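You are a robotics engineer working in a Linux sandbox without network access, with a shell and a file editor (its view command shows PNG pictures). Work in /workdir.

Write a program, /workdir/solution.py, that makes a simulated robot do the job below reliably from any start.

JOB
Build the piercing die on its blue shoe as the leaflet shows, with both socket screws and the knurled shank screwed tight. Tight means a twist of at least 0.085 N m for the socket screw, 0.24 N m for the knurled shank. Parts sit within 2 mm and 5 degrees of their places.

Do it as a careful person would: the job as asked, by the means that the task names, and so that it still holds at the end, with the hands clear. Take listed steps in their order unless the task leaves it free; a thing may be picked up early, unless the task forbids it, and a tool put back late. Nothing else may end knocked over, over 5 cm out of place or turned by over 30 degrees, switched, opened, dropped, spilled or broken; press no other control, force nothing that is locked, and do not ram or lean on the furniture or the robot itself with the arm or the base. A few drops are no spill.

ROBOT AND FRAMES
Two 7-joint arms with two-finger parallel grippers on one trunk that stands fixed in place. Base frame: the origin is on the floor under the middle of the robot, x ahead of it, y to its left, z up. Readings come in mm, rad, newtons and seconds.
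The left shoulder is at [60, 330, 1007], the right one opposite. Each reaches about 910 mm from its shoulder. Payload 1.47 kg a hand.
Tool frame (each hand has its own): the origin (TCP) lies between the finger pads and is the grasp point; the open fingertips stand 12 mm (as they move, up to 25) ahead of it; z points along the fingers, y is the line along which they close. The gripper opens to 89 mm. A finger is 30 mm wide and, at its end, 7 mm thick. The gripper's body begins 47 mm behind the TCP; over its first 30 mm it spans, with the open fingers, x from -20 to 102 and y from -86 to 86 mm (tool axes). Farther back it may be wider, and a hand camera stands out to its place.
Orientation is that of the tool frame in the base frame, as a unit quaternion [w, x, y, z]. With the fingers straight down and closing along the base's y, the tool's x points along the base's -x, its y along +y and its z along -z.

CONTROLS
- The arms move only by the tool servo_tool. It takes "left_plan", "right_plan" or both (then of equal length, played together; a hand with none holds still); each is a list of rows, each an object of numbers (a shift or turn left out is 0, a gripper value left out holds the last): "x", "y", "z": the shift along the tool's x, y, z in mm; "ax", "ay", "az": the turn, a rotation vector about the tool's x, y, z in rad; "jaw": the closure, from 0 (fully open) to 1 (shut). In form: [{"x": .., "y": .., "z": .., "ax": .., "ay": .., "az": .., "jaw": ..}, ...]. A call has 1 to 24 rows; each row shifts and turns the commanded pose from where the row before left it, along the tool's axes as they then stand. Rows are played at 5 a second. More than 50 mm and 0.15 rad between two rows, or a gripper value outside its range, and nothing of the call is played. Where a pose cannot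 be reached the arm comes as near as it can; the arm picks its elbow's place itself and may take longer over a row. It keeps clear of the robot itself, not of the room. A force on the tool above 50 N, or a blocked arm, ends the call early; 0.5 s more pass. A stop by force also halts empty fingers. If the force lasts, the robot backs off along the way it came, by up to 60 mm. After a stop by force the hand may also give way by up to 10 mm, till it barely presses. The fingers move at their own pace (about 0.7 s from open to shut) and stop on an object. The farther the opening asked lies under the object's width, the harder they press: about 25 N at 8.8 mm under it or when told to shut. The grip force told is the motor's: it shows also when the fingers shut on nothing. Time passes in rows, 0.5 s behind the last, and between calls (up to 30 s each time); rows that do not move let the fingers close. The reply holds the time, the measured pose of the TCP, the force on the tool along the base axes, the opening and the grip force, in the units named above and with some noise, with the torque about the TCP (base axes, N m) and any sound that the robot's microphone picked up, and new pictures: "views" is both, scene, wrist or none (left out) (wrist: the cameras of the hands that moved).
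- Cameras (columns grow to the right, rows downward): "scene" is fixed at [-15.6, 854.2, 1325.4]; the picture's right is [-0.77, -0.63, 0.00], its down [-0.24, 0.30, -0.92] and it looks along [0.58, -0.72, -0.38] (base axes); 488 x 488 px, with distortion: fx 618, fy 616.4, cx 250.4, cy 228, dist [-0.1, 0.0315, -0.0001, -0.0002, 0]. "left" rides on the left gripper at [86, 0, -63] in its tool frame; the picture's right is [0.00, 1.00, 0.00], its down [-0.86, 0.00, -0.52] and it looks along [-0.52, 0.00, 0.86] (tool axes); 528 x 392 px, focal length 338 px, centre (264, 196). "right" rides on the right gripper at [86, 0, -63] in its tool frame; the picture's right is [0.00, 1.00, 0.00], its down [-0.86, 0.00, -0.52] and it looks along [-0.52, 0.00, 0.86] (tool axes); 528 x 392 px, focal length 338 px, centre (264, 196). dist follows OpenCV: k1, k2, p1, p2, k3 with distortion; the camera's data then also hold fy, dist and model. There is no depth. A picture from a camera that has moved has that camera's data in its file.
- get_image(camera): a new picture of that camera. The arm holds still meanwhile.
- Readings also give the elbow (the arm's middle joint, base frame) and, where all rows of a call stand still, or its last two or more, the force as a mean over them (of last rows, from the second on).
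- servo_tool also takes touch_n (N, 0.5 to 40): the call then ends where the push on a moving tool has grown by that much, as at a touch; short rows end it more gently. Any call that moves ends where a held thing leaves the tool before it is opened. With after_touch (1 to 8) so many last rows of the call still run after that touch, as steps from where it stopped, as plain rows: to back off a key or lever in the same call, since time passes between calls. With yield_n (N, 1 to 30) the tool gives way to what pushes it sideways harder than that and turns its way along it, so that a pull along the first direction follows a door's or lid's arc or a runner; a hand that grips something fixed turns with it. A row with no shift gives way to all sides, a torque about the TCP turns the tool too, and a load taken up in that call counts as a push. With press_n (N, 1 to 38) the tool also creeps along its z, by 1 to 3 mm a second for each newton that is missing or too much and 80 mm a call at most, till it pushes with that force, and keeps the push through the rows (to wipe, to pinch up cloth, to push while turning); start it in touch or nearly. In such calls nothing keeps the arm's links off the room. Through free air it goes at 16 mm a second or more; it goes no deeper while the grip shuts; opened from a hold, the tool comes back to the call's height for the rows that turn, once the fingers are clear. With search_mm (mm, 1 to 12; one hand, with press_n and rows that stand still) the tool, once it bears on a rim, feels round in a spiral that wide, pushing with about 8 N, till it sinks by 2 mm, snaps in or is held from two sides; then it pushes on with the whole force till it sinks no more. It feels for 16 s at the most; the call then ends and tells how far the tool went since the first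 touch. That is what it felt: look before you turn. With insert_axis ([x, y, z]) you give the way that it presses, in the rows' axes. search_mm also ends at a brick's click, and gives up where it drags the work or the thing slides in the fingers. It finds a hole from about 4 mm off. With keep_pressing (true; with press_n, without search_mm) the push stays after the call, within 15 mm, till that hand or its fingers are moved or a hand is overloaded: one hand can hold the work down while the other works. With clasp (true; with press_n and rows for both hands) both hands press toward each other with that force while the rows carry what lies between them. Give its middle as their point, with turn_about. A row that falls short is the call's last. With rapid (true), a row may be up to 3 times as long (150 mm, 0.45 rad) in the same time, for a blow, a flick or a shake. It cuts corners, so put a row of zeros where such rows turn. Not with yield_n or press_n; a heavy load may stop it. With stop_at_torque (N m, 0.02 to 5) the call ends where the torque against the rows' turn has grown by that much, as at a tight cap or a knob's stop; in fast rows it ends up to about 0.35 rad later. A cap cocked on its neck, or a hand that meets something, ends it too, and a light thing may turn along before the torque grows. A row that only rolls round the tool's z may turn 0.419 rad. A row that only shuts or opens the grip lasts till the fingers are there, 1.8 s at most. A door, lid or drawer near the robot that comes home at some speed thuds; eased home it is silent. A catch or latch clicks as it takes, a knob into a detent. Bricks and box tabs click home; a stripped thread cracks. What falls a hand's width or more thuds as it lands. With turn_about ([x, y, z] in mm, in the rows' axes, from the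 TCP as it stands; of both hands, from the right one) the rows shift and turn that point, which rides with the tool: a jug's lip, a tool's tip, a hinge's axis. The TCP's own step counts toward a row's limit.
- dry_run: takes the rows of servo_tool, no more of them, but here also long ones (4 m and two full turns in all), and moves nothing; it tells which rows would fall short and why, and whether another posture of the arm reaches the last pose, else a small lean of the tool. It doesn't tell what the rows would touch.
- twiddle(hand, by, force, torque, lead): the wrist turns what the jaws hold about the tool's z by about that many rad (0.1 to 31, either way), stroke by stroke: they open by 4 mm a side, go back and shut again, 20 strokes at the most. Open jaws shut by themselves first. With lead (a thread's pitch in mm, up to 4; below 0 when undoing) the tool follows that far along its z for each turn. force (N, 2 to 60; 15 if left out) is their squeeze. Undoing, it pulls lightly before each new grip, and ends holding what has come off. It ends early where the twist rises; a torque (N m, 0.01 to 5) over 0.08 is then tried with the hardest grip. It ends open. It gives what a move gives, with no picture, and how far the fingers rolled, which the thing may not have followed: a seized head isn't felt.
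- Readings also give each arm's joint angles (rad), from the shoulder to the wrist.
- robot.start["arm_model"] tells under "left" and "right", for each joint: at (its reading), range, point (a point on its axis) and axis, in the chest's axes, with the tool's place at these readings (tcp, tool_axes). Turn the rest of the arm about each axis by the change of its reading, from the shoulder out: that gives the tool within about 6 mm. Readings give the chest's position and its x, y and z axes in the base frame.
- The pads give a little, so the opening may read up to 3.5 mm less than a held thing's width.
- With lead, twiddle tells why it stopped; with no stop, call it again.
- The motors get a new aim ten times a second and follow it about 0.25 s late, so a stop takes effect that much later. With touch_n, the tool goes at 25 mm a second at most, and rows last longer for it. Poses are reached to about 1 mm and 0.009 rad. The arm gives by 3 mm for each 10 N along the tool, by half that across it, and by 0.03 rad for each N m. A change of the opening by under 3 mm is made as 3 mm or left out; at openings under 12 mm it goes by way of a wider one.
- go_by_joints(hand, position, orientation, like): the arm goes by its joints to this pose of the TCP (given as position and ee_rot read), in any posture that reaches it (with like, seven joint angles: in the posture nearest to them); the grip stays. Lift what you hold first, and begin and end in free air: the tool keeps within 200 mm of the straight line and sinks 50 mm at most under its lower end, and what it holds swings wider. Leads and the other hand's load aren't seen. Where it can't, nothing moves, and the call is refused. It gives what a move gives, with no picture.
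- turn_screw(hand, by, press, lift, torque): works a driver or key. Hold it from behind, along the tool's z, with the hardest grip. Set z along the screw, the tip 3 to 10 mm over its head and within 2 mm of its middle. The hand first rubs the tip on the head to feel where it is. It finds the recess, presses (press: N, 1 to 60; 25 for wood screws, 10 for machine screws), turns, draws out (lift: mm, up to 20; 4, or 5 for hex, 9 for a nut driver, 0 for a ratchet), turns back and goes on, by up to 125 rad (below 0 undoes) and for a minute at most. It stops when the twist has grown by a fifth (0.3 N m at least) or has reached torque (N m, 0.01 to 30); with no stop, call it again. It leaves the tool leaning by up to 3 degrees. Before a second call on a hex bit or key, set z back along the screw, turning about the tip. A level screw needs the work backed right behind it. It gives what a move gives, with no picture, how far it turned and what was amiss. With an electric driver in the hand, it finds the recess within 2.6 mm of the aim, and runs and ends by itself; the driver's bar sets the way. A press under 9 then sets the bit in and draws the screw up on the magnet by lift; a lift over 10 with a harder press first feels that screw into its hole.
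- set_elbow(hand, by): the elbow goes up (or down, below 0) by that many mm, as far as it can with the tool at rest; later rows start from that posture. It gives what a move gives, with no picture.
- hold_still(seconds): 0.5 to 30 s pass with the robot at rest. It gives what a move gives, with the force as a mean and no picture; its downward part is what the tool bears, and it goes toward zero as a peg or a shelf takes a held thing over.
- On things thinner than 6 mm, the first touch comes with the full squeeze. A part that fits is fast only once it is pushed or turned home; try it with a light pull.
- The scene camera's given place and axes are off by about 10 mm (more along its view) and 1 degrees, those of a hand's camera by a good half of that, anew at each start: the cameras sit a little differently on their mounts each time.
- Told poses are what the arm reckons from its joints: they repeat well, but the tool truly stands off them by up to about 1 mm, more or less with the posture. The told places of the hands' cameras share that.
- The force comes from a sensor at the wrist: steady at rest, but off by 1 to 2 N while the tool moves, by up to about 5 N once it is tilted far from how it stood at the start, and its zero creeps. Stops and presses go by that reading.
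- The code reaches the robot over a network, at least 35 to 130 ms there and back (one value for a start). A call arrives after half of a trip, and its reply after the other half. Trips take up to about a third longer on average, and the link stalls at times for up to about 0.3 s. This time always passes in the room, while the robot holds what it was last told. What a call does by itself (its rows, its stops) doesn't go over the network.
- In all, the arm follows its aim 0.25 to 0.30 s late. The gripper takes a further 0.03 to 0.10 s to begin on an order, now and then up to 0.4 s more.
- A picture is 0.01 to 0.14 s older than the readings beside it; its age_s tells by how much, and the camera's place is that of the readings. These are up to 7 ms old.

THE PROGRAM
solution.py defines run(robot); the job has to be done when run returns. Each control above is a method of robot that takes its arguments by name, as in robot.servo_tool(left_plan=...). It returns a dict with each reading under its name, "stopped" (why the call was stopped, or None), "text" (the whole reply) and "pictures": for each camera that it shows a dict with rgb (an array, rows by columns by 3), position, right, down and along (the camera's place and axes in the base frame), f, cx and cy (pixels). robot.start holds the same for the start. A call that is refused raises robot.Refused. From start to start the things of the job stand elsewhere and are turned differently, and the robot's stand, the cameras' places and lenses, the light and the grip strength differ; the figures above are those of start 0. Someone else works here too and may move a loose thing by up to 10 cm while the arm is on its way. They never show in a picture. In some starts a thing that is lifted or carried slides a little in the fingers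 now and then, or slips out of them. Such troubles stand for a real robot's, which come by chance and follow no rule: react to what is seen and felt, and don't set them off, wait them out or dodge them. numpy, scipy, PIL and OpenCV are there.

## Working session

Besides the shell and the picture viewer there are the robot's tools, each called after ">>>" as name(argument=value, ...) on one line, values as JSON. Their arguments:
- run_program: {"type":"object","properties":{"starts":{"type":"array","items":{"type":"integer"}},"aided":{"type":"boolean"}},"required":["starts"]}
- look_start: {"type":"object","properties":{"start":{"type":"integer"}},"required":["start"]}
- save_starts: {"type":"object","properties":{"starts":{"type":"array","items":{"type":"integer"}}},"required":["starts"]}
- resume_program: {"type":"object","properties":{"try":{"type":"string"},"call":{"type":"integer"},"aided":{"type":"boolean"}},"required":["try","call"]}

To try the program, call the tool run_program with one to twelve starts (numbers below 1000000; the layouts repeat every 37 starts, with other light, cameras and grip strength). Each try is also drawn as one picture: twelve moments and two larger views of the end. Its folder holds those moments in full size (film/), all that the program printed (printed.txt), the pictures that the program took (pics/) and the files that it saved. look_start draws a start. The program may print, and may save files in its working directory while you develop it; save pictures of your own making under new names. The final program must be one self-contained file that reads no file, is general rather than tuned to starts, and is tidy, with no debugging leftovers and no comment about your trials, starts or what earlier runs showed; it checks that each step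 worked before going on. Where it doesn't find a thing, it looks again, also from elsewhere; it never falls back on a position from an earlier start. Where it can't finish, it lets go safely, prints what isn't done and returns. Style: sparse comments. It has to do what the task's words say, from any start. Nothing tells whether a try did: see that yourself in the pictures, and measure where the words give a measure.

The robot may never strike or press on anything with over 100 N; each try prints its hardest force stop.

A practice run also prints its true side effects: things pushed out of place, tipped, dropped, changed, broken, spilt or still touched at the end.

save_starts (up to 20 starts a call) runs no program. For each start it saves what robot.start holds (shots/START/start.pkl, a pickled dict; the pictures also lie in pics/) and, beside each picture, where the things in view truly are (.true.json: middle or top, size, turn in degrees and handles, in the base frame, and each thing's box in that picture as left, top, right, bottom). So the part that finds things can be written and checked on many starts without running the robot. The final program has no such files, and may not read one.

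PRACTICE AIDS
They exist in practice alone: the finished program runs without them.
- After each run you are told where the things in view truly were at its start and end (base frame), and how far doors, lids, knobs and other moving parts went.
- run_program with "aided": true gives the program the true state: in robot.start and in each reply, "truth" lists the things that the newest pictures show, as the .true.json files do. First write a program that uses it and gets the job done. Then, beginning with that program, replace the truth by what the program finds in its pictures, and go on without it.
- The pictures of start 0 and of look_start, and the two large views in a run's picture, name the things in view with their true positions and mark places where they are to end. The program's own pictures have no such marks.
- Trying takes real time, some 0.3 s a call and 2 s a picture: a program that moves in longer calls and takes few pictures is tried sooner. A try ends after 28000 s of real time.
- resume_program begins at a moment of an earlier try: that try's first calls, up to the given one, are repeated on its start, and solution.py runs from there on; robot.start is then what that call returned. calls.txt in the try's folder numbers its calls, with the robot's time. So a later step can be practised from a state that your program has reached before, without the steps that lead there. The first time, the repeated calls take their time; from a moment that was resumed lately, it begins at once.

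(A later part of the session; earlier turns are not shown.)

```bash
cd /workdir/dev; cat src/60_tow.py src/70_job.py; cat hooks.py; cat clean.py
```

```text
# ---------------------------------------------------------------- the long plates

LONG_PLATES = ("punch plate", "backing plate")
HOLE, PLATE_END, BAR = 85.0, 105.0, 63.0


def hook_pose(point, heading):
    """The pose at which the shut fingertips' corner hangs in the pillar hole that opens at the point."""
    R = pointing(heading, 45)
    return point - UP * 6.4 - R @ [-15, 0, fingertip(0)], R


def underside(bar, u):
    """The height of a plate's underside at u along it, while the rest's outer bar is at `bar` along it."""
    return REST_HEIGHT * (PLATE_END - u) / (PLATE_END - bar) if bar > -PLATE_END else 0.0


class Towing(Hands):
    """The long plates lie beyond the reach of a grasp, so they are first drawn to the free bench beside the racks
    with a fingertip in a pillar hole. `end` is 1 for the outer hole and -1 for the inner one, which pushes."""

    def nearest_rest(self, p):
        return min((part for part in self.loose if part.kind == "rest"), key=lambda rest: distance(rest.p, p),
                   default=None)

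    def rest_under(self, plate):
        rest = self.nearest_rest(plate.p)
        raised = plate.middle[2] - plate.shape.height / 2 > self.z + 2.5
        return rest if rest and raised and (abs((rest.p - plate.p) @ plate.R)[:2] < [175, 45]).all() else None

    def bar(self, plate):
        """Where along the plate the outer bar of its rest is."""
        rest = self.rest_under(plate)
        return BAR + (rest.p - plate.p)[:2] @ unit(plate.R[:2, 0]) if rest else -2 * PLATE_END

    def trails(self, plate, end):
        """Yields paths of the hole, each with the plate's directions along it for two ways of trailing."""
        side = np.sign(plate.R[1, 0])
        s = np.arange(0, 430 if end > 0 else 150, 10.0)
        shapes = (product((-45, -28, -14, 0, 10, 20, 32), (50, 110, 170, 230), (0, 30, 60)) if end > 0
                  else product((-8, 0, 8), [999], [0]))
        for veer, run, bend in shapes:
            angles = np.radians(plate.yaw + side * ((bend + veer) * np.clip((s - run) / 90, 0, 1) - veer))
            steps = 10 * np.stack([np.cos(angles), np.sin(angles), 0 * s], 1)
            path = plate.at(HOLE * end, 0, 0) * [1, 1, 0] + np.cumsum(steps, 0) - steps[0]
            along = [np.tile(unit(plate.R[:, 0] * [1, 1, 0]), (2, 1))]
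            for step in steps[1:]:
                along.append(unit(along[-1] * [[130], [190]] + end * step))
            yield path, np.array(along)

    def best_drag(self, arm, plate, source, end):
        """The margin, the poses of the hook and the plate's last pose for the best way to drag it."""
        rest = self.rest_under(plate)
        relief, points = Relief(self.things(source, rest), self.z), self.cloud(source)
        outline = rectangle(210, 46, 0, 3, 8)[:, :3]
        first_bar, back, options = self.bar(plate), max(BACK + 10, plate.cloud()[:, 0].max() + 12), []
        for path, along in self.trails(plate, end):
            middles = path[:, None] - end * HOLE * along
            rim = (middles[:, :, None] + along[:, :, None] * outline[:, :1]
                   + np.cross(UP, along)[:, :, None] * outline[:, 1:2])
            room = np.min([relief.room(rim), back - rim[..., 0], 610 - abs(rim[..., 1] - self.shoe.p[1])], (0, 2, 3))
            # Where the plate starts in a tight spot, it only must not get into a tighter one.
            tight = np.logical_and.accumulate((room < 6) & (room > room[0] - 3))
            room = np.minimum.accumulate(np.maximum(room, np.maximum(10 - 5 * np.arange(len(path)), 4 * tight)))
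            bars = first_bar - np.cumsum([0, *(np.diff(middles[:, 0], axis=0) * along[1:, 0]).sum(1)])
            for n in range(3, len(path), 3 if end > 0 else 2):
                may_stop = bars[n] < -135 if end > 0 else bars[n] > -88 and abs(bars[n]) > 12
                if room[n] > 1 and not tight[n] and may_stop:
                    last = plate.moved(middles[n].mean(0) + UP * self.z, spin(bearing(along[n].sum(0))))
                    if end < 0:
                        last.p[2] += underside(min(bars[n], 0), 0)
                        last.R = last.R @ rot([0, (bars[n] < 0) * REST_HEIGHT / (PLATE_END - bars[n]), 0])
                    margin = min(room[n], 10)
                    if end > 0:
                        margin = min(margin, self.ease(last, points, [arm]))
                    bonus = min(room[n], 25) / 8 - n / 12 - 1.5 * np.linalg.norm(unit(path[1] - path[0]) - along[0, 0])
                    options.append((margin, bonus, path[:n + 1], bars[:n + 1], last))
        best = (-np.inf, -np.inf, None, None)
        for margin, bonus, path, bars, last in sorted(options, key=lambda option: -option[0] - option[1])[:24]:
            if margin + bonus <= best[0] + best[1] or best[0] > 9:
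                break
            # The hook tips the plate off the bar before it would tip by itself.
            tipped = np.clip(((38 if end > 0 else -10) - bars) / 25, 0, 1)
            heights = [REST_HEIGHT + share * (underside(min(bar, 13), HOLE * end) - REST_HEIGHT)
                       for bar, share in zip(bars, tipped)]
            holes = path + UP * (self.z + plate.shape.height + np.array(heights))[:, None]
            holes[0] = plate.at(HOLE * end, 0, plate.shape.height)
            ways = [[hook_pose(hole, arm.radial(holes[0]) + aside) for hole in holes] for aside in range(-60, 61, 12)]
            hand, poses = max(((min(self.merit(arm, *pose, 0, points) for pose in way[::3] + way[-1:]), way)
                               for way in ways), key=lambda option: option[0])
            margin = min(margin, hand)
            if end < 0 and margin > 0 and margin + bonus > best[0] + best[1]:
                margin = min(margin, self.best_drag(arm, last, source, 1)[0])
            if margin + bonus > best[0] + best[1]:
                best = (margin, bonus, poses, last)
        return best[0], best[2], best[3]

    def pull(self, arm, poses, on_rest, zero):
        """Draws the hooked plate along. A hard push at first tips it over the bar, so that the rest stays behind."""
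        poses = [(np.array([*p[:2], arm.p[2]]), R) for p, R in poses]
        for force, step, part in ((20 if on_rest else 5, 4, poses[1:8]), (5, 10.5, poses[8:])):
            for first in range(0, len(part), 16):
                stretch = [(np.array([*p[:2], arm.p[2]]), R) for p, R in part[first:first + 16]]
                done = arm.press(force + zero, *[{}] * (3 * (step == 4)), *stretch, step=step)
                log("pulled", done, arm.pose()[0] - stretch[-1][0], arm.read("ft_force"))
                if not done:
                    return

    def tow(self, plate):
        """Drags a plate once toward where it can be grasped. Returns where to look for it, or None if it can't."""
        arm, rest = self.nearer_arm(plate.p), self.rest_under(plate)
        outward = plate if plate.R[1, 0] * arm.sign > 0 else plate.moved(R=plate.R @ spin(180))
        end, (margin, poses, last) = 1, self.best_drag(arm, outward, plate, 1)
        if margin < 7:
            other = (outward, -1) if rest else (outward.moved(R=outward.R @ spin(180)), 1)
            drag = self.best_drag(arm, other[0], plate, other[1])
            if drag[0] > margin + 1:
                (outward, end), (margin, poses, last) = other, drag
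        if margin < 0:
            return None
        log("tow", plate.kind, end, round(margin, 1), len(poses), round(heading_of(poses[0][1])), last.p, round(last.yaw))
        p, R = poses[0]
        self.travel(arm, p + UP * 55, R, OPEN, look=True)
        view, seen = arm.view(), outward
        for reaches in ((9, 6, 4), (3, 2, 1.5, 1.5)):
            seen = fit(seen, [view], FLAT, reaches, self.things(plate))
        shift = seen.at(HOLE * end, 0, 0) - outward.at(HOLE * end, 0, 0)
        log("hole", shift, round(seen.score, 2), view, seen)
        if seen.score < 0.5:
            return plate.middle
        arm.go(0, {}, {}, (p + shift + UP * 13, R), step=20, settle=2)
        zero = arm.read("ft_force")[2]
        arm.follow((p + shift - UP * 5, R), step=3, touch_n=4, free=False)
        log("hooked", arm.pose()[0] - p - shift, arm.read("ft_force"), zero)
        near = plate.middle
        if arm.pose()[0][2] < p[2] + 3.5:
            shift = arm.pose()[0] - p
            poses = [(q + shift, R) for q, _ in poses]
            if end > 0:
                self.pull(arm, poses, bool(rest), zero)
            else:
                arm.follow(*poses[1:], touch_n=20, free=False)
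            near = last.middle + level(arm.p - poses[-1][0])
        arm.rise(35, step=8)
        return near

    def bring_within_reach(self, kind):
        plate, stuck = self.locate(kind), False
        for _ in range(7):
            if self.ease(plate, self.cloud(plate)) > 1.5:
                return plate
            before, rest = plate, self.rest_under(plate)
            self.astray += [home for home in self.homes if rest and self.nearest_rest(home.p) is rest]
            near = None if stuck and not rest else self.tow(plate)
            plate = self.find_anew(plate, self.slide(plate) if near is None else near)
            stuck = not stuck and distance(plate.p, before.p) < 5
            if rest and plate.p[2] > self.z + 2.5:
                # The rest still bears the plate, so it cannot be far from the plate's middle.
                leeway = 60 if plate.lean < 2 else 165
                along = (rest.p - plate.p) @ plate.R[:, 0]
                rest.p = rest.p + level(plate.R[:, 0]) * (np.clip(along, -leeway, leeway) - along)
        raise Trouble(f"the {kind} cannot be brought within reach")

    def put_back(self, home):
        """Looks whether a rest came along with its plate, and if so carries it back."""
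        for _ in range(3):
            rest = self.nearest_rest(home.p)
            try:
                rest = self.find_anew(rest)
            except Trouble:
                self.loose.append(rest)
                raise
            log("rest", rest.p - home.p, round(wrap(rest.yaw - home.yaw, 180)))
            if distance(rest.p, home.p) < 40 and abs(wrap(rest.yaw - home.yaw, 180)) < 22:
                return
            places = [Place(home.moved(home.p + [dx, dy, 0], home.R @ spin(turn)), (0, 180), self.z, 0, 4)
                      for dx, dy, turn in product((0, -20), (0, -15, 15), (0, -10, 10))]
            plan = self.plan(rest, places[:1]) or self.plan(rest, places)
            if not plan:
                rest.p += level(self.slide(rest, [level(place.part.p - rest.p) for place in places]) - rest.middle)
            elif self.take(plan[0], rest, *plan[1:3], sure=True):
                self.set_down(plan[0], plan[3])
                self.loose.append(plan[0].dropped)
                plan[0].dropped = None
        raise Trouble("a plate's rest is out of place")

    def tidy_rests(self):
        for home in dict.fromkeys(self.astray):
            rest = self.nearest_rest(home.p)
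            if all(self.rest_under(part) is not rest for part in self.loose if part.kind in LONG_PLATES):
                try:
                    self.put_back(home)
                    self.astray = [other for other in self.astray if other is not home]
                except Trouble as trouble:
                    log("TROUBLE", trouble)


# ---------------------------------------------------------------- the job

# The leaflet's steps: kind, and each seat as a place on the shoe and a height over its underside.
STEPS = [
    ("dowel", [(-46, -12, 6), (46, 12, 6)]),
    ("die block", [(0, 0, 22)]),
    ("bush", [(-19, 0, 22), (19, 0, 22)]),
    ("stripper", [(0, 0, 37)]),
    ("screw", [(-46, 12, 17), (46, -12, 17)]),
    ("pillar", [(-85, 0, 6), (85, 0, 6)]),
    ("spring", [(-85, 0, 22), (85, 0, 22)]),
    ("punch plate", [(0, 0, 72)]),
    ("punch", [(-19, 0, 44), (19, 0, 44)]),
    ("backing plate", [(0, 0, 82)]),
    ("shank", [(0, 0, 75)]),
]
# How proud a threaded part stands at first and how many turns it takes; the fingers' depth and tilts;
# the torque to aim for, the least that will do and the most to apply, in N m.
Thread = namedtuple("Thread", "proud turns depth tilts torque least most")
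THREADS = {"screw": Thread(4.5, 4.1, 4.9, (10, 14), 0.125, 0.095, 0.19),
           "shank": Thread(7.5, 4.1, 22, (3, 7, 12), 0.32, 0.26, 0.37)}


class Job(Towing):
    def fetch(self, place):
        """Gets a part for the place into a hand; one that lies awkwardly is first moved elsewhere.

        Returns that arm, or None if the part has fallen into its place.
        """
        kind, misses = place.part.kind, 0
        for _ in range(10):
            part = self.locate(kind)
            if distance(part.p, place.part.p) < 3 and part.lean < 3:
                self.forget(part)
                return None
            if kind in LONG_PLATES:
                part = self.bring_within_reach(kind)
            plan = misses < 3 and (self.plan(part, [place]) or self.plan(part, list(self.free_places(part))))
            if not plan:
                self.find_anew(part, self.slide(part))
                misses = 0
                continue
            arm, grasp, turned, goal = plan
            if not self.take(arm, part, grasp, turned, sure=misses > 0):
                misses = misses + 1 if distance(self.find_anew(part).middle, part.middle) < 4 else 0
            elif goal is place:
                return arm
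            else:
                self.set_down(arm, goal)
        raise Trouble(f"the {kind} could not be taken")

    def install(self, seat):
        self.aim, self.vain, self.phantoms = seat, [], []
        proud = THREADS[seat.kind].proud if seat.kind in THREADS else 0.0
        place = self.seat(seat)
        for arm in self.arms:
            self.unload(arm)
        arm = self.fetch(place)
        may_stick = not proud and seat.kind != "spring"
        if arm:
            left = self.insert(arm, place, proud)
            if left > 2.5 and may_stick:
                self.drive_home(arm, seat, left)
            self.check_seated(arm, seat, proud)
        elif may_stick:
            arm = self.reach_over(seat)
            arm.dropped = seat.moved()
            self.drive_home(arm, seat, 10)
        self.left.dropped = self.right.dropped = None
        self.built.append(seat)

    def persist(self, action, *arguments, attempts=5):
        for left in reversed(range(attempts)):
            try:
                return action(*arguments)
            except Trouble as trouble:
                log("TROUBLE", trouble)
                if not left:
                    raise
                print(f"Trying again: {trouble}.")

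    def build(self):
        if not dev_load(self):
            self.persist(self.survey, attempts=2)
            if dev(self): return
            # The backing plate's way out is barred once the die stands tall.
            self.persist(self.bring_within_reach, "backing plate", attempts=2)
            self.tidy_rests()
        for kind, seats in STEPS:
            if sum(p.kind == kind for p in self.built) == len(seats): continue
            for local in seats[sum(p.kind == kind for p in self.built):]:
                dev_save(self)
                self.persist(self.install, Part(kind, self.shoe.at(*local), self.shoe.R))
            # Drawing one screw down eases the other, so each is gone over again.
            for part in self.built[-len(seats):] * len(seats) if kind in THREADS else ():
                self.persist(self.tighten, part, THREADS[kind], attempts=3)
            if kind in LONG_PLATES:
                self.tidy_rests()
            self.steps_done += 1

    def draw_back(self, arm):
        self.move(arm, [450, 190 * arm.sign, 1000], pointing(-25 * arm.sign, 35))

    def withdraw(self):
        for action, arm in product((self.unload, self.park, self.draw_back), self.arms):
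            try:
                action(arm)
            except (Trouble, self.robot.Refused) as trouble:
                print(f"The {arm.side} hand is not clear: {trouble}.")


def run(robot):
    job = Job(robot)
    try:
        job.build()
    except (Trouble, robot.Refused) as trouble:
        print(f"Stopped: {trouble}. Not done:", ", ".join(kind for kind, _ in STEPS[job.steps_done:]) + ".")
    job.withdraw()
    if job.astray:
        print("Not done: a plate's rest may be out of its place.")


# ---- development hooks
import pickle as _pickle, time as _time, traceback as _tb
np.set_printoptions(precision=2, suppress=True, linewidth=200)
_L = open("log.txt", "w")
_REC = []
_STATE = {"t": 0, "n": 0, "truth": {}}
def log(*a):
    txt = [x for x in a if not isinstance(x, (View, Part))]
    views = [x for x in a if isinstance(x, View)]
    tag = ""
    if views:
        v = views[0]
        _REC.append(dict(tag=" ".join(str(x) for x in txt[:2])[:24], rgb=v.rgb, focal=v.focal, centre=v.centre, tool_R=v.tool_R, tcp=v.tcp, width=v.width, mount=v.mount.copy(), truth=_STATE["truth"], mat=_STATE.get("mat"),
                         parts=[(x.kind, x.p.copy(), x.R.copy()) for x in a if isinstance(x, Part)]))
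        tag = "#%d" % (len(_REC) - 1)
    print("%4d %5.0f" % (_STATE["n"], _STATE["t"]), *[round(float(x), 2) if isinstance(x, float) else x for x in txt], tag, file=_L, flush=True)
_TAB = np.array([[829.0, -161.0], [879.0, -156.0], [836.0, -220.0], [858.0, -197.0], [884.0, -129.0], [817.0, -126.0], [822.0, -173.0], [861.0, -209.0], [817.0, -202.0], [844.0, -174.0], [813.0, -225.0], [820.0, -224.0], [816.0, -213.0], [800.0, -166.0], [846.0, -163.0], [870.0, -193.0], [828.0, -206.0], [853.0, -161.0], [855.0, -199.0], [840.0, -170.0], [862.0, -207.0], [821.0, -174.0], [850.0, -210.0], [865.0, -179.0], [859.0, -181.0], [872.0, -133.0], [829.0, -147.0], [853.0, -169.0], [833.0, -189.0], [867.0, -183.0], [851.0, -204.0], [824.0, -220.0], [859.0, -191.0], [837.0, -154.0], [850.0, -179.0], [849.0, -211.0], [831.0, -174.0]])
_NAMES = {"dowel": "dowel", "die block": "die block", "bush": "bush", "stripper": "stripper", "screw": "screw", "pillar": "pillar", "spring": "spring", "punch plate": "punch plate", "punch": "piercing", "backing plate": "backing", "shank": "shank", "rest": "rest"}
def truth(kind):
    t = _STATE["truth"]
    t = t.get("things", []) if isinstance(t, dict) else t
    return "T" + str([[round(c) for c in x["centre"]] + [round(x.get("yaw", 0)), round(x.get("tilt", 0))] for x in t if _NAMES[kind] in x["name"]]).replace(" ", "")
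def dev_mode(name): return _STATE.get("layout") in MODES.get(name, ())
def dev(job):
    b = [p for p in job.loose if p.kind == "backing plate"]
    _STATE["layout"] = int(np.linalg.norm(_TAB - b[0].p[:2], axis=1).argmin()) if b else -1
    _STATE["mat"] = job.mat
    log("layout", _STATE["layout"], __import__("os").getcwd())
    if dev_mode("drop"):
        job.persist(job.bring_within_reach, "backing plate", attempts=2); job.tidy_rests()
        drop_test(job); return True
    if "experiment" in globals() and not dev_mode("full"):
        experiment(job); return True
    return False
def dev_torque(arm, arc, half, width, torque, kind):
    if not dev_mode("torque"): return
    for k in (1.3, 1.7, 2.2, 3.0):
        arm.go(width + 7, {}, *arc(wrap(heading_of(arm.R) - arm.radial(arm.p)), half, 20)[1:], rapid=True)
        arm.follow(0, *arc(half, half - 60, 4)[1:], free=False, settle=0, stop_at_torque=torque * k)
        log("TORQUE", round(torque * k, 2), arm.stopped_by("torque grew"), round(half - wrap(heading_of(arm.R) - arm.radial(arm.p))), arm.read("torque"), truth(kind))
        if not arm.stopped_by("torque grew"): break
def _state(o): return {k: v for k, v in o.__dict__.items() if k not in ("robot", "arms", "left", "right", "take", "seat", "hover", "feel_in")}
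def _plain(x):
    if isinstance(x, Part): return ("Part", x.kind, x.p, x.R)
    if isinstance(x, Chain): return ("Chain", x.__dict__)
    if isinstance(x, list): return [_plain(v) for v in x]
    if isinstance(x, dict): return {k: _plain(v) for k, v in x.items() if k != "pictures"}
    return x
def _rich(x):
    if isinstance(x, tuple) and x and isinstance(x[0], str) and x[0] == "Part": return Part(*x[1:])
    if isinstance(x, tuple) and x and isinstance(x[0], str) and x[0] == "Chain":
        c = Chain.__new__(Chain); c.__dict__.update(x[1]); return c
    if isinstance(x, list): return [_rich(v) for v in x]
    if isinstance(x, dict): return {k: _rich(v) for k, v in x.items()}
    return x
_SAVES = {}
def dev_save(job):
    _SAVES[_STATE["n"]] = _pickle.dumps(_plain([_state(job), _state(job.left), _state(job.right), _STATE.get("layout")]))
    _pickle.dump(_SAVES, open("saves.pkl", "wb"))
    log("SAVE", _STATE["n"], len(job.built), truth("screw"))
def _time_of(run, call):
    import re
    for l in open("/workdir/runs/%s/calls.txt" % run):
        m = re.match(r"\s*(\d+)\D+?([\d.]+)", l)
        if m and int(m[1]) == call: return float(m[2])
def dev_load(job):
    if not RESUME: return False
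    run, call, save, fn = min(RESUME, key=lambda r: abs(_time_of(r[0], r[1]) - job.robot.start["t"]))
    j, l, r, _STATE["layout"] = _rich(_pickle.loads(_pickle.load(open("/workdir/runs/%s/saves.pkl" % run, "rb"))[save]))
    job.__dict__.update(j); job.left.__dict__.update(l); job.right.__dict__.update(r); _STATE["n"] = call; _STATE["mat"] = job.mat
    log("resume", run, call, job.robot.start["t"])
    if call != save:
        for arm in job.arms:
            arm.reply = job.robot.start; arm.resync()
    if fn:
        fn(job); raise SystemExit
    return True
def drop_test(job):
    """releases parts in motion during the carry"""
    rnd = np.random.default_rng(_STATE["layout"] + SEED)
    take, hover = job.take, job.hover
    counts = dict(DROPS)
    def hovering(arm, place, doubt):
        if counts.get(arm.held.kind, 0) > 0 and not _STATE.get("justdropped"):
            counts[arm.held.kind] -= 1; _STATE["justdropped"] = True
            _STATE["inject"] = (arm.side, int(rnd.integers(2, 9)), float(max(0, 1 - (arm.width + 5) / OPEN)))
        try: return hover(arm, place, doubt)
        finally: _STATE["inject"] = None
    job.hover = hovering
    for kind, seats in STEPS:
        if kind in SKIP: continue
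        for local in seats:
            _STATE["justdropped"] = False
            dev_save(job)
            try:
                job.persist(job.install, Part(kind, job.shoe.at(*local), job.shoe.R), attempts=4)
            except Trouble as t:
                log("SKIP", kind, t)
                for arm in job.arms: arm.dropped = None
        if kind in LONG_PLATES: job.tidy_rests()
class _Spy:
    def __init__(s, r):
        s._r = r; s.start = r.start; s.Refused = r.Refused
        if RESUME: s.start = {**_pickle.load(open("/workdir/shots/0/start.pkl", "rb")), **r.start}
    def __getattr__(s, k):
        f = getattr(s._r, k)
        def g(**kw):
            inj = _STATE.get("inject")
            if inj and k == "servo_tool" and inj[0] + "_plan" in kw:
                rows = kw[inj[0] + "_plan"]; n = min(inj[1], len(rows) - 1)
                rows = [dict(x) for x in rows[:n + 2]]; rows[n]["jaw"] = inj[2]
                r = f(**{inj[0] + "_plan": rows}); _STATE["inject"] = None
                log("DROP row", n, r[inj[0] + "_position"], r["stopped"])
                r["stopped"] = "left the tool"
            else:
                r = f(**kw)
            _STATE["n"] += 1
            if "t" in r: _STATE["t"] = r["t"]
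            if r.get("truth") is not None: _STATE["truth"] = r["truth"]
            ex = [l for l in r.get("text", "").split("\n") if l and not l.startswith(("stops so far", "t:", "left_", "right_", "chest", "truth")) and "joints allow" not in l and "picture" not in l[:30]]
            if ex and k != "get_image" and "changed by as much" not in ex[0] and "torque grew" not in ex[0]: log("  *", k, " | ".join(ex)[:420])
            return r
        return g
_run = run
def run(robot):
    t0 = _time.time()
    try:
        _run(_Spy(robot))
    except SystemExit:
        pass
    except Exception:
        log(_tb.format_exc()); print(_tb.format_exc()[-600:])
    log("end real", _time.time() - t0, "cpu", _time.process_time())
    _pickle.dump(_REC, open("rec.pkl", "wb"))
"""Writes the final program: the sources without development lines."""
import glob,re,sys
s=''.join(open(f).read() for f in sorted(glob.glob('/workdir/dev/src/*.py')))
def sub(a,b):
    global s
    assert s.count(a)==1,(a,s.count(a)); s=s.replace(a,b)
sub('''        if not dev_load(self):
            self.persist(self.survey, attempts=2)
            if dev(self): return
            # The backing plate's way out is barred once the die stands tall.
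            self.persist(self.bring_within_reach, "backing plate", attempts=2)
            self.tidy_rests()
''','''        self.persist(self.survey, attempts=2)
        # The backing plate's way out is barred once the die stands tall.
        self.persist(self.bring_within_reach, "backing plate", attempts=2)
        self.tidy_rests()
''')
sub('''            if sum(p.kind == kind for p in self.built) == len(seats): continue
            for local in seats[sum(p.kind == kind for p in self.built):]:
                dev_save(self)
''','''            for local in seats:
''')
sub(', cost, round(take, 1), round(put, 1))',')')
sub('except self.robot.Refused as refusal:','except self.robot.Refused:')
sub('''                except Trouble as trouble:
                    log("TROUBLE", trouble)
''','''                except Trouble as trouble:
                    print(f"Left for later: {trouble}.")
''')
s=''.join(l for l in s.splitlines(True) if not re.match(r'\s*(for .*: )?log\(',l))
assert not re.search(r'\b(log\(|truth|dev_|dev\()',s.replace('np.log(',''))
open(sys.argv[1],'w').write(s)
```

>>> run_program(starts=[69,70,71,72,73,74,75,76])

```text
start 69: the program ran to its end; ended at 1025 s after 421 calls; force stops 0; side effects: none; picture: runs/027_start69/film.png
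truly, at the start (base frame, mm): die block middle [574.0, 184.0, 747.0], turned -73.0 degrees; stripper bridge middle [569.0, -244.0, 746.0], turned -60.0 degrees; punch plate middle [849.0, 77.0, 758.0], turned -77.0 degrees; backing plate middle [859.0, -191.0, 757.0], turned -76.0 degrees; guide pillar middle [712.0, 249.0, 796.0], turned -86.0 degrees; die spring middle [527.0, -11.0, 765.0], turned -75.0 degrees; steel dowel middle [652.0, 250.0, 768.0], turned -86.0 degrees; die bush middle [628.0, -60.0, 747.0], turned -82.0 degrees; piercing punch middle [690.0, -216.0, 765.0], turned -89.0 degrees; guide pillar middle [717.0, 169.0, 796.0], turned -86.0 degrees; die spring middle [578.0, -147.0, 765.0], turned -103.0 degrees; steel dowel middle [655.0, 205.0, 768.0], turned -86.0 degrees; die bush middle [555.0, -103.0, 747.0], turned -99.0 degrees; piercing punch middle [691.0, -261.0, 765.0], turned -89.0 degrees; socket screw middle [692.0, -306.0, 765.0], turned -89.0 degrees; socket screw middle [752.0, -305.0, 765.0], turned -89.0 degrees
truly, at the end (base frame, mm): die block middle [710.0, -50.0, 769.0], turned -90.0 degrees; stripper bridge middle [710.0, -49.0, 783.0], turned 91.0 degrees; punch plate middle [709.0, -50.0, 817.0], turned -91.0 degrees; backing plate middle [709.0, -50.0, 826.0], turned -91.0 degrees; guide pillar middle [711.0, 35.0, 796.0], turned -91.0 degrees; die spring middle [711.0, 36.0, 787.0], turned -76.0 degrees; guide pillar middle [708.0, -135.0, 796.0], turned -103.0 degrees; die spring middle [709.0, -135.0, 787.0], turned -102.0 degrees; steel dowel middle [722.0, -96.0, 769.0], turned -100.0 degrees; socket screw middle [722.0, -4.0, 776.0], turned -93.0 degrees; knurled shank middle [709.0, -50.0, 848.0],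 turned -99.0 degrees; pin block middle [685.0, 207.0, 751.0], turned -86.0 degrees; hex key middle [750.0, -230.0, 802.0], turned -90.0 degrees; pin block middle [720.0, -261.0, 767.0], turned -90.0 degrees; die shoe middle [710.0, -50.0, 751.0], turned -90.0 degrees

start 70: the program ran to its end; ended at 1127 s after 443 calls; force stops 0; side effects: ds punch2 on the floor; picture: runs/027_start70/film.png
truly, at the start (base frame, mm): die block middle [580.0, 147.0, 747.0], turned -101.0 degrees; stripper bridge middle [583.0, -280.0, 746.0], turned -90.0 degrees; punch plate middle [849.0, 81.0, 758.0], turned -101.0 degrees; backing plate middle [837.0, -154.0, 757.0], turned -70.0 degrees; guide pillar middle [728.0, 272.0, 796.0], turned -73.0 degrees; die spring middle [546.0, 6.0, 765.0], turned -120.0 degrees; steel dowel middle [669.0, 260.0, 768.0], turned -73.0 degrees; die bush middle [628.0, -137.0, 747.0], turned -93.0 degrees; piercing punch middle [669.0, -233.0, 765.0], turned -101.0 degrees; guide pillar middle [751.0, 196.0, 796.0], turned -73.0 degrees; die spring middle [588.0, -169.0, 765.0], turned -105.0 degrees; steel dowel middle [682.0, 217.0, 768.0], turned -73.0 degrees; die bush middle [576.0, -73.0, 747.0], turned -63.0 degrees; piercing punch middle [660.0, -277.0, 765.0], turned -101.0 degrees; socket screw middle [652.0, -322.0, 765.0], turned -101.0 degrees; knurled shank middle [695.0, 174.0, 780.0], turned -73.0 degrees
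truly, at the end (base frame, mm): die block middle [710.0, -50.0, 769.0], turned -90.0 degrees; stripper bridge middle [710.0, -49.0, 783.0], turned -90.0 degrees; punch plate middle [710.0, -49.0, 817.0], turned -90.0 degrees; backing plate middle [758.0, -410.0, 744.0], turned -97.0 degrees; guide pillar middle [710.0, 35.0, 796.0], turned -75.0 degrees; die spring middle [710.0, -134.0, 787.0], turned -122.0 degrees; guide pillar middle [710.0, -135.0, 796.0], turned -90.0 degrees; die spring middle [710.0, 35.0, 787.0], turned -106.0 degrees; piercing punch middle [312.0, -263.0, 6.0], turned 84.0 degrees; knurled shank middle [696.0, 173.0, 780.0], turned -73.0 degrees; hex key middle [725.0, -259.0, 802.0], turned -101.0 degrees; pin block middle [690.0, -283.0, 767.0], turned -101.0 degrees; pin block middle [711.0, 225.0, 751.0], turned -73.0 degrees; die shoe middle [710.0, -50.0, 751.0], turned -90.0 degrees
Trying again: the punch plate slipped out of the fingers.
Trying again: the punch slipped out of the fingers.
Trying again: the punch slipped out of the fingers.
Trying again: the punch was not found.
Trying again: the punch was not found.
Stopped: the punch was not found. Not done: punch, backing plate, shank.

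start 71: the program ran to its end; ended at 981 s after 401 calls; force stops 0; side effects: none; picture: runs/027_start71/film.png
truly, at the start (base frame, mm): die block middle [567.0, 147.0, 747.0], turned -86.0 degrees; stripper bridge middle [570.0, -262.0, 746.0], turned -114.0 degrees; punch plate middle [852.0, 98.0, 758.0], turned -82.0 degrees; backing plate middle [850.0, -179.0, 757.0], turned -77.0 degrees; guide pillar middle [713.0, 236.0, 796.0], turned -70.0 degrees; die spring middle [601.0, 26.0, 765.0], turned -83.0 degrees; steel dowel middle [655.0, 220.0, 768.0], turned -70.0 degrees; die bush middle [633.0, 66.0, 747.0], turned -85.0 degrees; piercing punch middle [676.0, -246.0, 765.0], turned -91.0 degrees; guide pillar middle [741.0, 161.0, 796.0], turned -70.0 degrees; die spring middle [526.0, -58.0, 765.0], turned -82.0 degrees; steel dowel middle [671.0, 177.0, 768.0], turned -70.0 degrees; die bush middle [548.0, -13.0, 747.0], turned -97.0 degrees; piercing punch middle [674.0, -291.0, 765.0], turned -91.0 degrees; socket screw middle [673.0, -336.0, 765.0], turned -91.0 degrees; socket screw middle [733.0, -337.0, 765.0], turned -91.0 degrees
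truly, at the end (base frame, mm): die block middle [709.0, -50.0, 769.0], turned -90.0 degrees; stripper bridge middle [710.0, -50.0, 783.0], turned -89.0 degrees; punch plate middle [709.0, -50.0, 817.0], turned -90.0 degrees; backing plate middle [710.0, -50.0, 826.0], turned -90.0 degrees; guide pillar middle [710.0, 35.0, 796.0], turned -75.0 degrees; die spring middle [710.0, 36.0, 787.0], turned -82.0 degrees; guide pillar middle [710.0, -135.0, 796.0], turned -89.0 degrees; die spring middle [710.0, -135.0, 787.0], turned -81.0 degrees; steel dowel middle [722.0, -96.0, 769.0], turned -78.0 degrees; socket screw middle [722.0, -4.0, 776.0], turned -99.0 degrees; knurled shank middle [709.0, -50.0, 848.0], turned -79.0 degrees; hex key middle [735.0, -263.0, 802.0], turned -91.0 degrees; pin block middle [698.0, 188.0, 751.0], turned -70.0 degrees; pin block middle [704.0, -292.0, 767.0], turned -91.0 degrees; die shoe middle [710.0, -50.0, 751.0], turned -90.0 degrees

start 72: the program ran to its end; ended at 1058 s after 423 calls; force stops 1, the hardest at 50 N; side effects: none; picture: runs/027_start72/film.png
truly, at the start (base frame, mm): die block middle [572.0, 212.0, 747.0], turned -61.0 degrees; stripper bridge middle [564.0, -259.0, 746.0], turned -121.0 degrees; punch plate middle [827.0, 76.0, 758.0], turned -104.0 degrees; backing plate middle [849.0, -211.0, 757.0], turned -87.0 degrees; guide pillar middle [732.0, 258.0, 796.0], turned -97.0 degrees; die spring middle [709.0, 113.0, 765.0], turned -97.0 degrees; steel dowel middle [673.0, 270.0, 768.0], turned -97.0 degrees; die bush middle [628.0, 69.0, 747.0], turned -89.0 degrees; piercing punch middle [690.0, -273.0, 765.0], turned -74.0 degrees; guide pillar middle [722.0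, 178.0, 796.0], turned -97.0 degrees; die spring middle [600.0, -154.0, 765.0], turned -59.0 degrees; steel dowel middle [668.0, 225.0, 768.0], turned -97.0 degrees; die bush middle [557.0, -121.0, 747.0], turned -100.0 degrees; piercing punch middle [702.0, -316.0, 765.0], turned -74.0 degrees; socket screw middle [715.0, -360.0, 765.0], turned -74.0 degrees; socket screw middle [773.0, -343.0, 765.0], turned -74.0 degrees
truly, at the end (base frame, mm): die block middle [710.0, -50.0, 769.0], turned -90.0 degrees; stripper bridge middle [710.0, -50.0, 783.0], turned -89.0 degrees; punch plate middle [710.0, -50.0, 817.0], turned -90.0 degrees; backing plate middle [710.0, -49.0, 826.0], turned -90.0 degrees; guide pillar middle [710.0, 35.0, 796.0], turned -90.0 degrees; die spring middle [710.0, 36.0, 787.0], turned -97.0 degrees; piercing punch middle [710.0, -31.0, 803.0], turned -70.0 degrees; guide pillar middle [710.0, -135.0, 796.0], turned -121.0 degrees; die spring middle [710.0, -135.0, 787.0], turned -77.0 degrees; piercing punch middle [710.0, -69.0, 803.0], turned -80.0 degrees; knurled shank middle [710.0, -50.0, 848.0], turned -98.0 degrees; hex key middle [752.0, -271.0, 802.0], turned -74.0 degrees; pin block middle [697.0, 221.0, 751.0], turned -97.0 degrees; die shoe middle [710.0, -50.0, 751.0], turned -90.0 degrees; pin block middle [731.0, -308.0, 767.0], turned -74.0 degrees
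Trying again: the backing plate slipped out of the fingers.

start 73: the program ran to its end; ended at 1091 s after 461 calls; force stops 0; side effects: none; picture: runs/027_start73/film.png
truly, at the start (base frame, mm): die block middle [571.0, 151.0, 747.0], turned -90.0 degrees; stripper bridge middle [540.0, -269.0, 746.0], turned -98.0 degrees; punch plate middle [840.0, 122.0, 758.0], turned -89.0 degrees; backing plate middle [831.0, -174.0, 757.0], turned -87.0 degrees; guide pillar middle [750.0, 233.0, 796.0], turned -103.0 degrees; die spring middle [553.0, -11.0, 765.0], turned -73.0 degrees; steel dowel middle [693.0, 251.0, 768.0], turned -103.0 degrees; die bush middle [634.0, -100.0, 747.0], turned -60.0 degrees; piercing punch middle [662.0, -250.0, 765.0], turned -97.0 degrees; guide pillar middle [732.0, 155.0, 796.0], turned -103.0 degrees; die spring middle [627.0, -163.0, 765.0], turned -58.0 degrees; steel dowel middle [682.0, 208.0, 768.0], turned -103.0 degrees; die bush middle [569.0, -57.0, 747.0], turned -103.0 degrees; piercing punch middle [657.0, -294.0, 765.0], turned -97.0 degrees; socket screw middle [652.0, -339.0, 765.0], turned -97.0 degrees; socket screw middle [711.0, -346.0, 765.0], turned -97.0 degrees
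truly, at the end (base frame, mm): die block middle [710.0, -50.0, 769.0], turned -90.0 degrees; stripper bridge middle [711.0, -50.0, 783.0], turned -90.0 degrees; punch plate middle [710.0, -50.0, 817.0], turned -90.0 degrees; backing plate middle [710.0, -50.0, 826.0], turned -90.0 degrees; guide pillar middle [710.0, 35.0, 796.0], turned -103.0 degrees; die spring middle [710.0, -135.0, 787.0], turned -74.0 degrees; piercing punch middle [710.0, -31.0, 803.0], turned -79.0 degrees; guide pillar middle [710.0, -135.0, 796.0], turned -122.0 degrees; die spring middle [711.0, 36.0, 787.0], turned -58.0 degrees; piercing punch middle [710.0, -69.0, 803.0], turned -79.0 degrees; knurled shank middle [710.0, -50.0, 848.0], turned -104.0 degrees; hex key middle [720.0, -271.0, 802.0], turned -96.0 degrees; pin block middle [687.0, -298.0, 767.0], turned -96.0 degrees; pin block middle [711.0, 201.0, 751.0], turned -104.0 degrees; die shoe middle [710.0, -50.0, 751.0], turned -90.0 degrees
Trying again: the fingers met something beside the screw.
Trying again: the shank slipped out of the fingers.

start 74: the program ran to its end; ended at 1065 s after 425 calls; force stops 0; side effects: none; picture: runs/027_start74/film.png
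truly, at the start (base frame, mm): die block middle [599.0, 185.0, 747.0], turned -87.0 degrees; stripper bridge middle [587.0, -290.0, 746.0], turned -79.0 degrees; punch plate middle [878.0, 71.0, 758.0], turned -90.0 degrees; backing plate middle [829.0, -160.0, 757.0], turned -83.0 degrees; guide pillar middle [751.0, 244.0, 796.0], turned -82.0 degrees; die spring middle [524.0, -46.0, 765.0], turned -101.0 degrees; steel dowel middle [691.0, 241.0, 768.0], turned -82.0 degrees; die bush middle [692.0, 97.0, 747.0], turned -115.0 degrees; piercing punch middle [689.0, -232.0, 765.0], turned -91.0 degrees; guide pillar middle [762.0, 165.0, 796.0], turned -82.0 degrees; die spring middle [631.0, -176.0, 765.0], turned -86.0 degrees; steel dowel middle [697.0, 196.0, 768.0], turned -82.0 degrees; die bush middle [598.0, -32.0, 747.0], turned -113.0 degrees; piercing punch middle [688.0, -277.0, 765.0], turned -91.0 degrees; socket screw middle [688.0, -322.0, 765.0], turned -91.0 degrees; socket screw middle [748.0, -323.0, 765.0], turned -91.0 degrees
truly, at the end (base frame, mm): die block middle [710.0, -50.0, 769.0], turned -90.0 degrees; stripper bridge middle [710.0, -50.0, 783.0], turned 91.0 degrees; punch plate middle [709.0, -51.0, 817.0], turned -91.0 degrees; backing plate middle [710.0, -51.0, 826.0], turned -91.0 degrees; guide pillar middle [710.0, 34.0, 796.0], turned -79.0 degrees; die spring middle [709.0, -136.0, 787.0], turned -103.0 degrees; guide pillar middle [709.0, -135.0, 796.0], turned -104.0 degrees; die spring middle [711.0, 35.0, 787.0], turned -88.0 degrees; knurled shank middle [709.0, -51.0, 848.0], turned -79.0 degrees; hex key middle [749.0, -248.0, 802.0], turned -91.0 degrees; pin block middle [727.0, 201.0, 751.0], turned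 -82.0 degrees; pin block middle [718.0, -277.0, 767.0], turned -91.0 degrees; die shoe middle [710.0, -50.0, 751.0], turned -90.0 degrees

start 75: the program ran to its end; ended at 992 s after 406 calls; force stops 0; side effects: none; picture: runs/027_start75/film.png
truly, at the start (base frame, mm): die block middle [560.0, 190.0, 747.0], turned -107.0 degrees; stripper bridge middle [567.0, -252.0, 746.0], turned -69.0 degrees; punch plate middle [842.0, 78.0, 758.0], turned -95.0 degrees; backing plate middle [879.0, -156.0, 757.0], turned -94.0 degrees; guide pillar middle [738.0, 193.0, 796.0], turned -102.0 degrees; die spring middle [551.0, -53.0, 765.0], turned -90.0 degrees; steel dowel middle [680.0, 211.0, 768.0], turned -102.0 degrees; die bush middle [612.0, 5.0, 747.0], turned -105.0 degrees; piercing punch middle [682.0, -242.0, 765.0], turned -75.0 degrees; guide pillar middle [721.0, 115.0, 796.0], turned -102.0 degrees; die spring middle [599.0, -132.0, 765.0], turned -107.0 degrees; steel dowel middle [671.0, 167.0, 768.0], turned -102.0 degrees; die bush middle [628.0, -39.0, 747.0], turned -82.0 degrees; piercing punch middle [693.0, -285.0, 765.0], turned -75.0 degrees; socket screw middle [705.0, -329.0, 765.0], turned -75.0 degrees; socket screw middle [763.0, -314.0, 765.0], turned -75.0 degrees
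truly, at the end (base frame, mm): die block middle [710.0, -50.0, 769.0], turned -90.0 degrees; stripper bridge middle [710.0, -49.0, 783.0], turned 91.0 degrees; punch plate middle [710.0, -49.0, 817.0], turned -90.0 degrees; backing plate middle [710.0, -50.0, 826.0], turned -90.0 degrees; guide pillar middle [710.0, 36.0, 796.0], turned -104.0 degrees; die spring middle [710.0, 36.0, 787.0], turned -90.0 degrees; piercing punch middle [710.0, -30.0, 803.0], turned -78.0 degrees; guide pillar middle [710.0, -134.0, 796.0], turned -120.0 degrees; die spring middle [710.0, -134.0, 787.0], turned -108.0 degrees; piercing punch middle [710.0, -68.0, 803.0], turned -78.0 degrees; socket screw middle [722.0, -4.0, 776.0], turned -83.0 degrees; knurled shank middle [709.0, -49.0, 848.0], turned -109.0 degrees; hex key middle [744.0, -241.0, 802.0], turned -75.0 degrees; pin block middle [700.0, 160.0, 751.0], turned -102.0 degrees; pin block middle [722.0, -278.0, 767.0], turned -75.0 degrees; die shoe middle [710.0, -50.0, 751.0], turned -90.0 degrees

start 76: the program ran to its end; ended at 954 s after 393 calls; force stops 0; side effects: none; picture: runs/027_start76/film.png
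truly, at the start (base frame, mm): die block middle [588.0, 187.0, 747.0], turned -80.0 degrees; stripper bridge middle [598.0, -313.0, 746.0], turned -93.0 degrees; punch plate middle [874.0, 59.0, 758.0], turned -91.0 degrees; backing plate middle [836.0, -220.0, 757.0], turned -79.0 degrees; guide pillar middle [750.0, 236.0, 796.0], turned -92.0 degrees; die spring middle [615.0, 43.0, 765.0], turned -57.0 degrees; steel dowel middle [690.0, 243.0, 768.0], turned -92.0 degrees; die bush middle [620.0, -31.0, 747.0], turned -60.0 degrees; piercing punch middle [666.0, -261.0, 765.0], turned -92.0 degrees; guide pillar middle [748.0, 156.0, 796.0], turned -92.0 degrees; die spring middle [549.0, -149.0, 765.0], turned -61.0 degrees; steel dowel middle [689.0, 198.0, 768.0], turned -92.0 degrees; die bush middle [657.0, -192.0, 747.0], turned -101.0 degrees; piercing punch middle [665.0, -306.0, 765.0], turned -92.0 degrees; socket screw middle [663.0, -351.0, 765.0], turned -92.0 degrees; socket screw middle [723.0, -353.0, 765.0], turned -92.0 degrees
truly, at the end (base frame, mm): die block middle [710.0, -50.0, 769.0], turned -90.0 degrees; stripper bridge middle [710.0, -50.0, 783.0], turned 91.0 degrees; punch plate middle [710.0, -50.0, 817.0], turned -90.0 degrees; backing plate middle [710.0, -50.0, 826.0], turned -90.0 degrees; guide pillar middle [710.0, 35.0, 796.0], turned -90.0 degrees; die spring middle [710.0, -134.0, 787.0], turned -59.0 degrees; guide pillar middle [710.0, -135.0, 796.0], turned -104.0 degrees; die spring middle [711.0, 35.0, 787.0], turned -62.0 degrees; socket screw middle [722.0, -4.0, 776.0], turned -95.0 degrees; knurled shank middle [710.0, -50.0, 848.0], turned -93.0 degrees; hex key middle [725.0, -278.0, 802.0], turned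 -93.0 degrees; pin block middle [719.0, 197.0, 751.0], turned -92.0 degrees; pin block middle [693.0, -306.0, 767.0], turned -93.0 degrees; die shoe middle [710.0, -50.0, 751.0], turned -90.0 degrees
```

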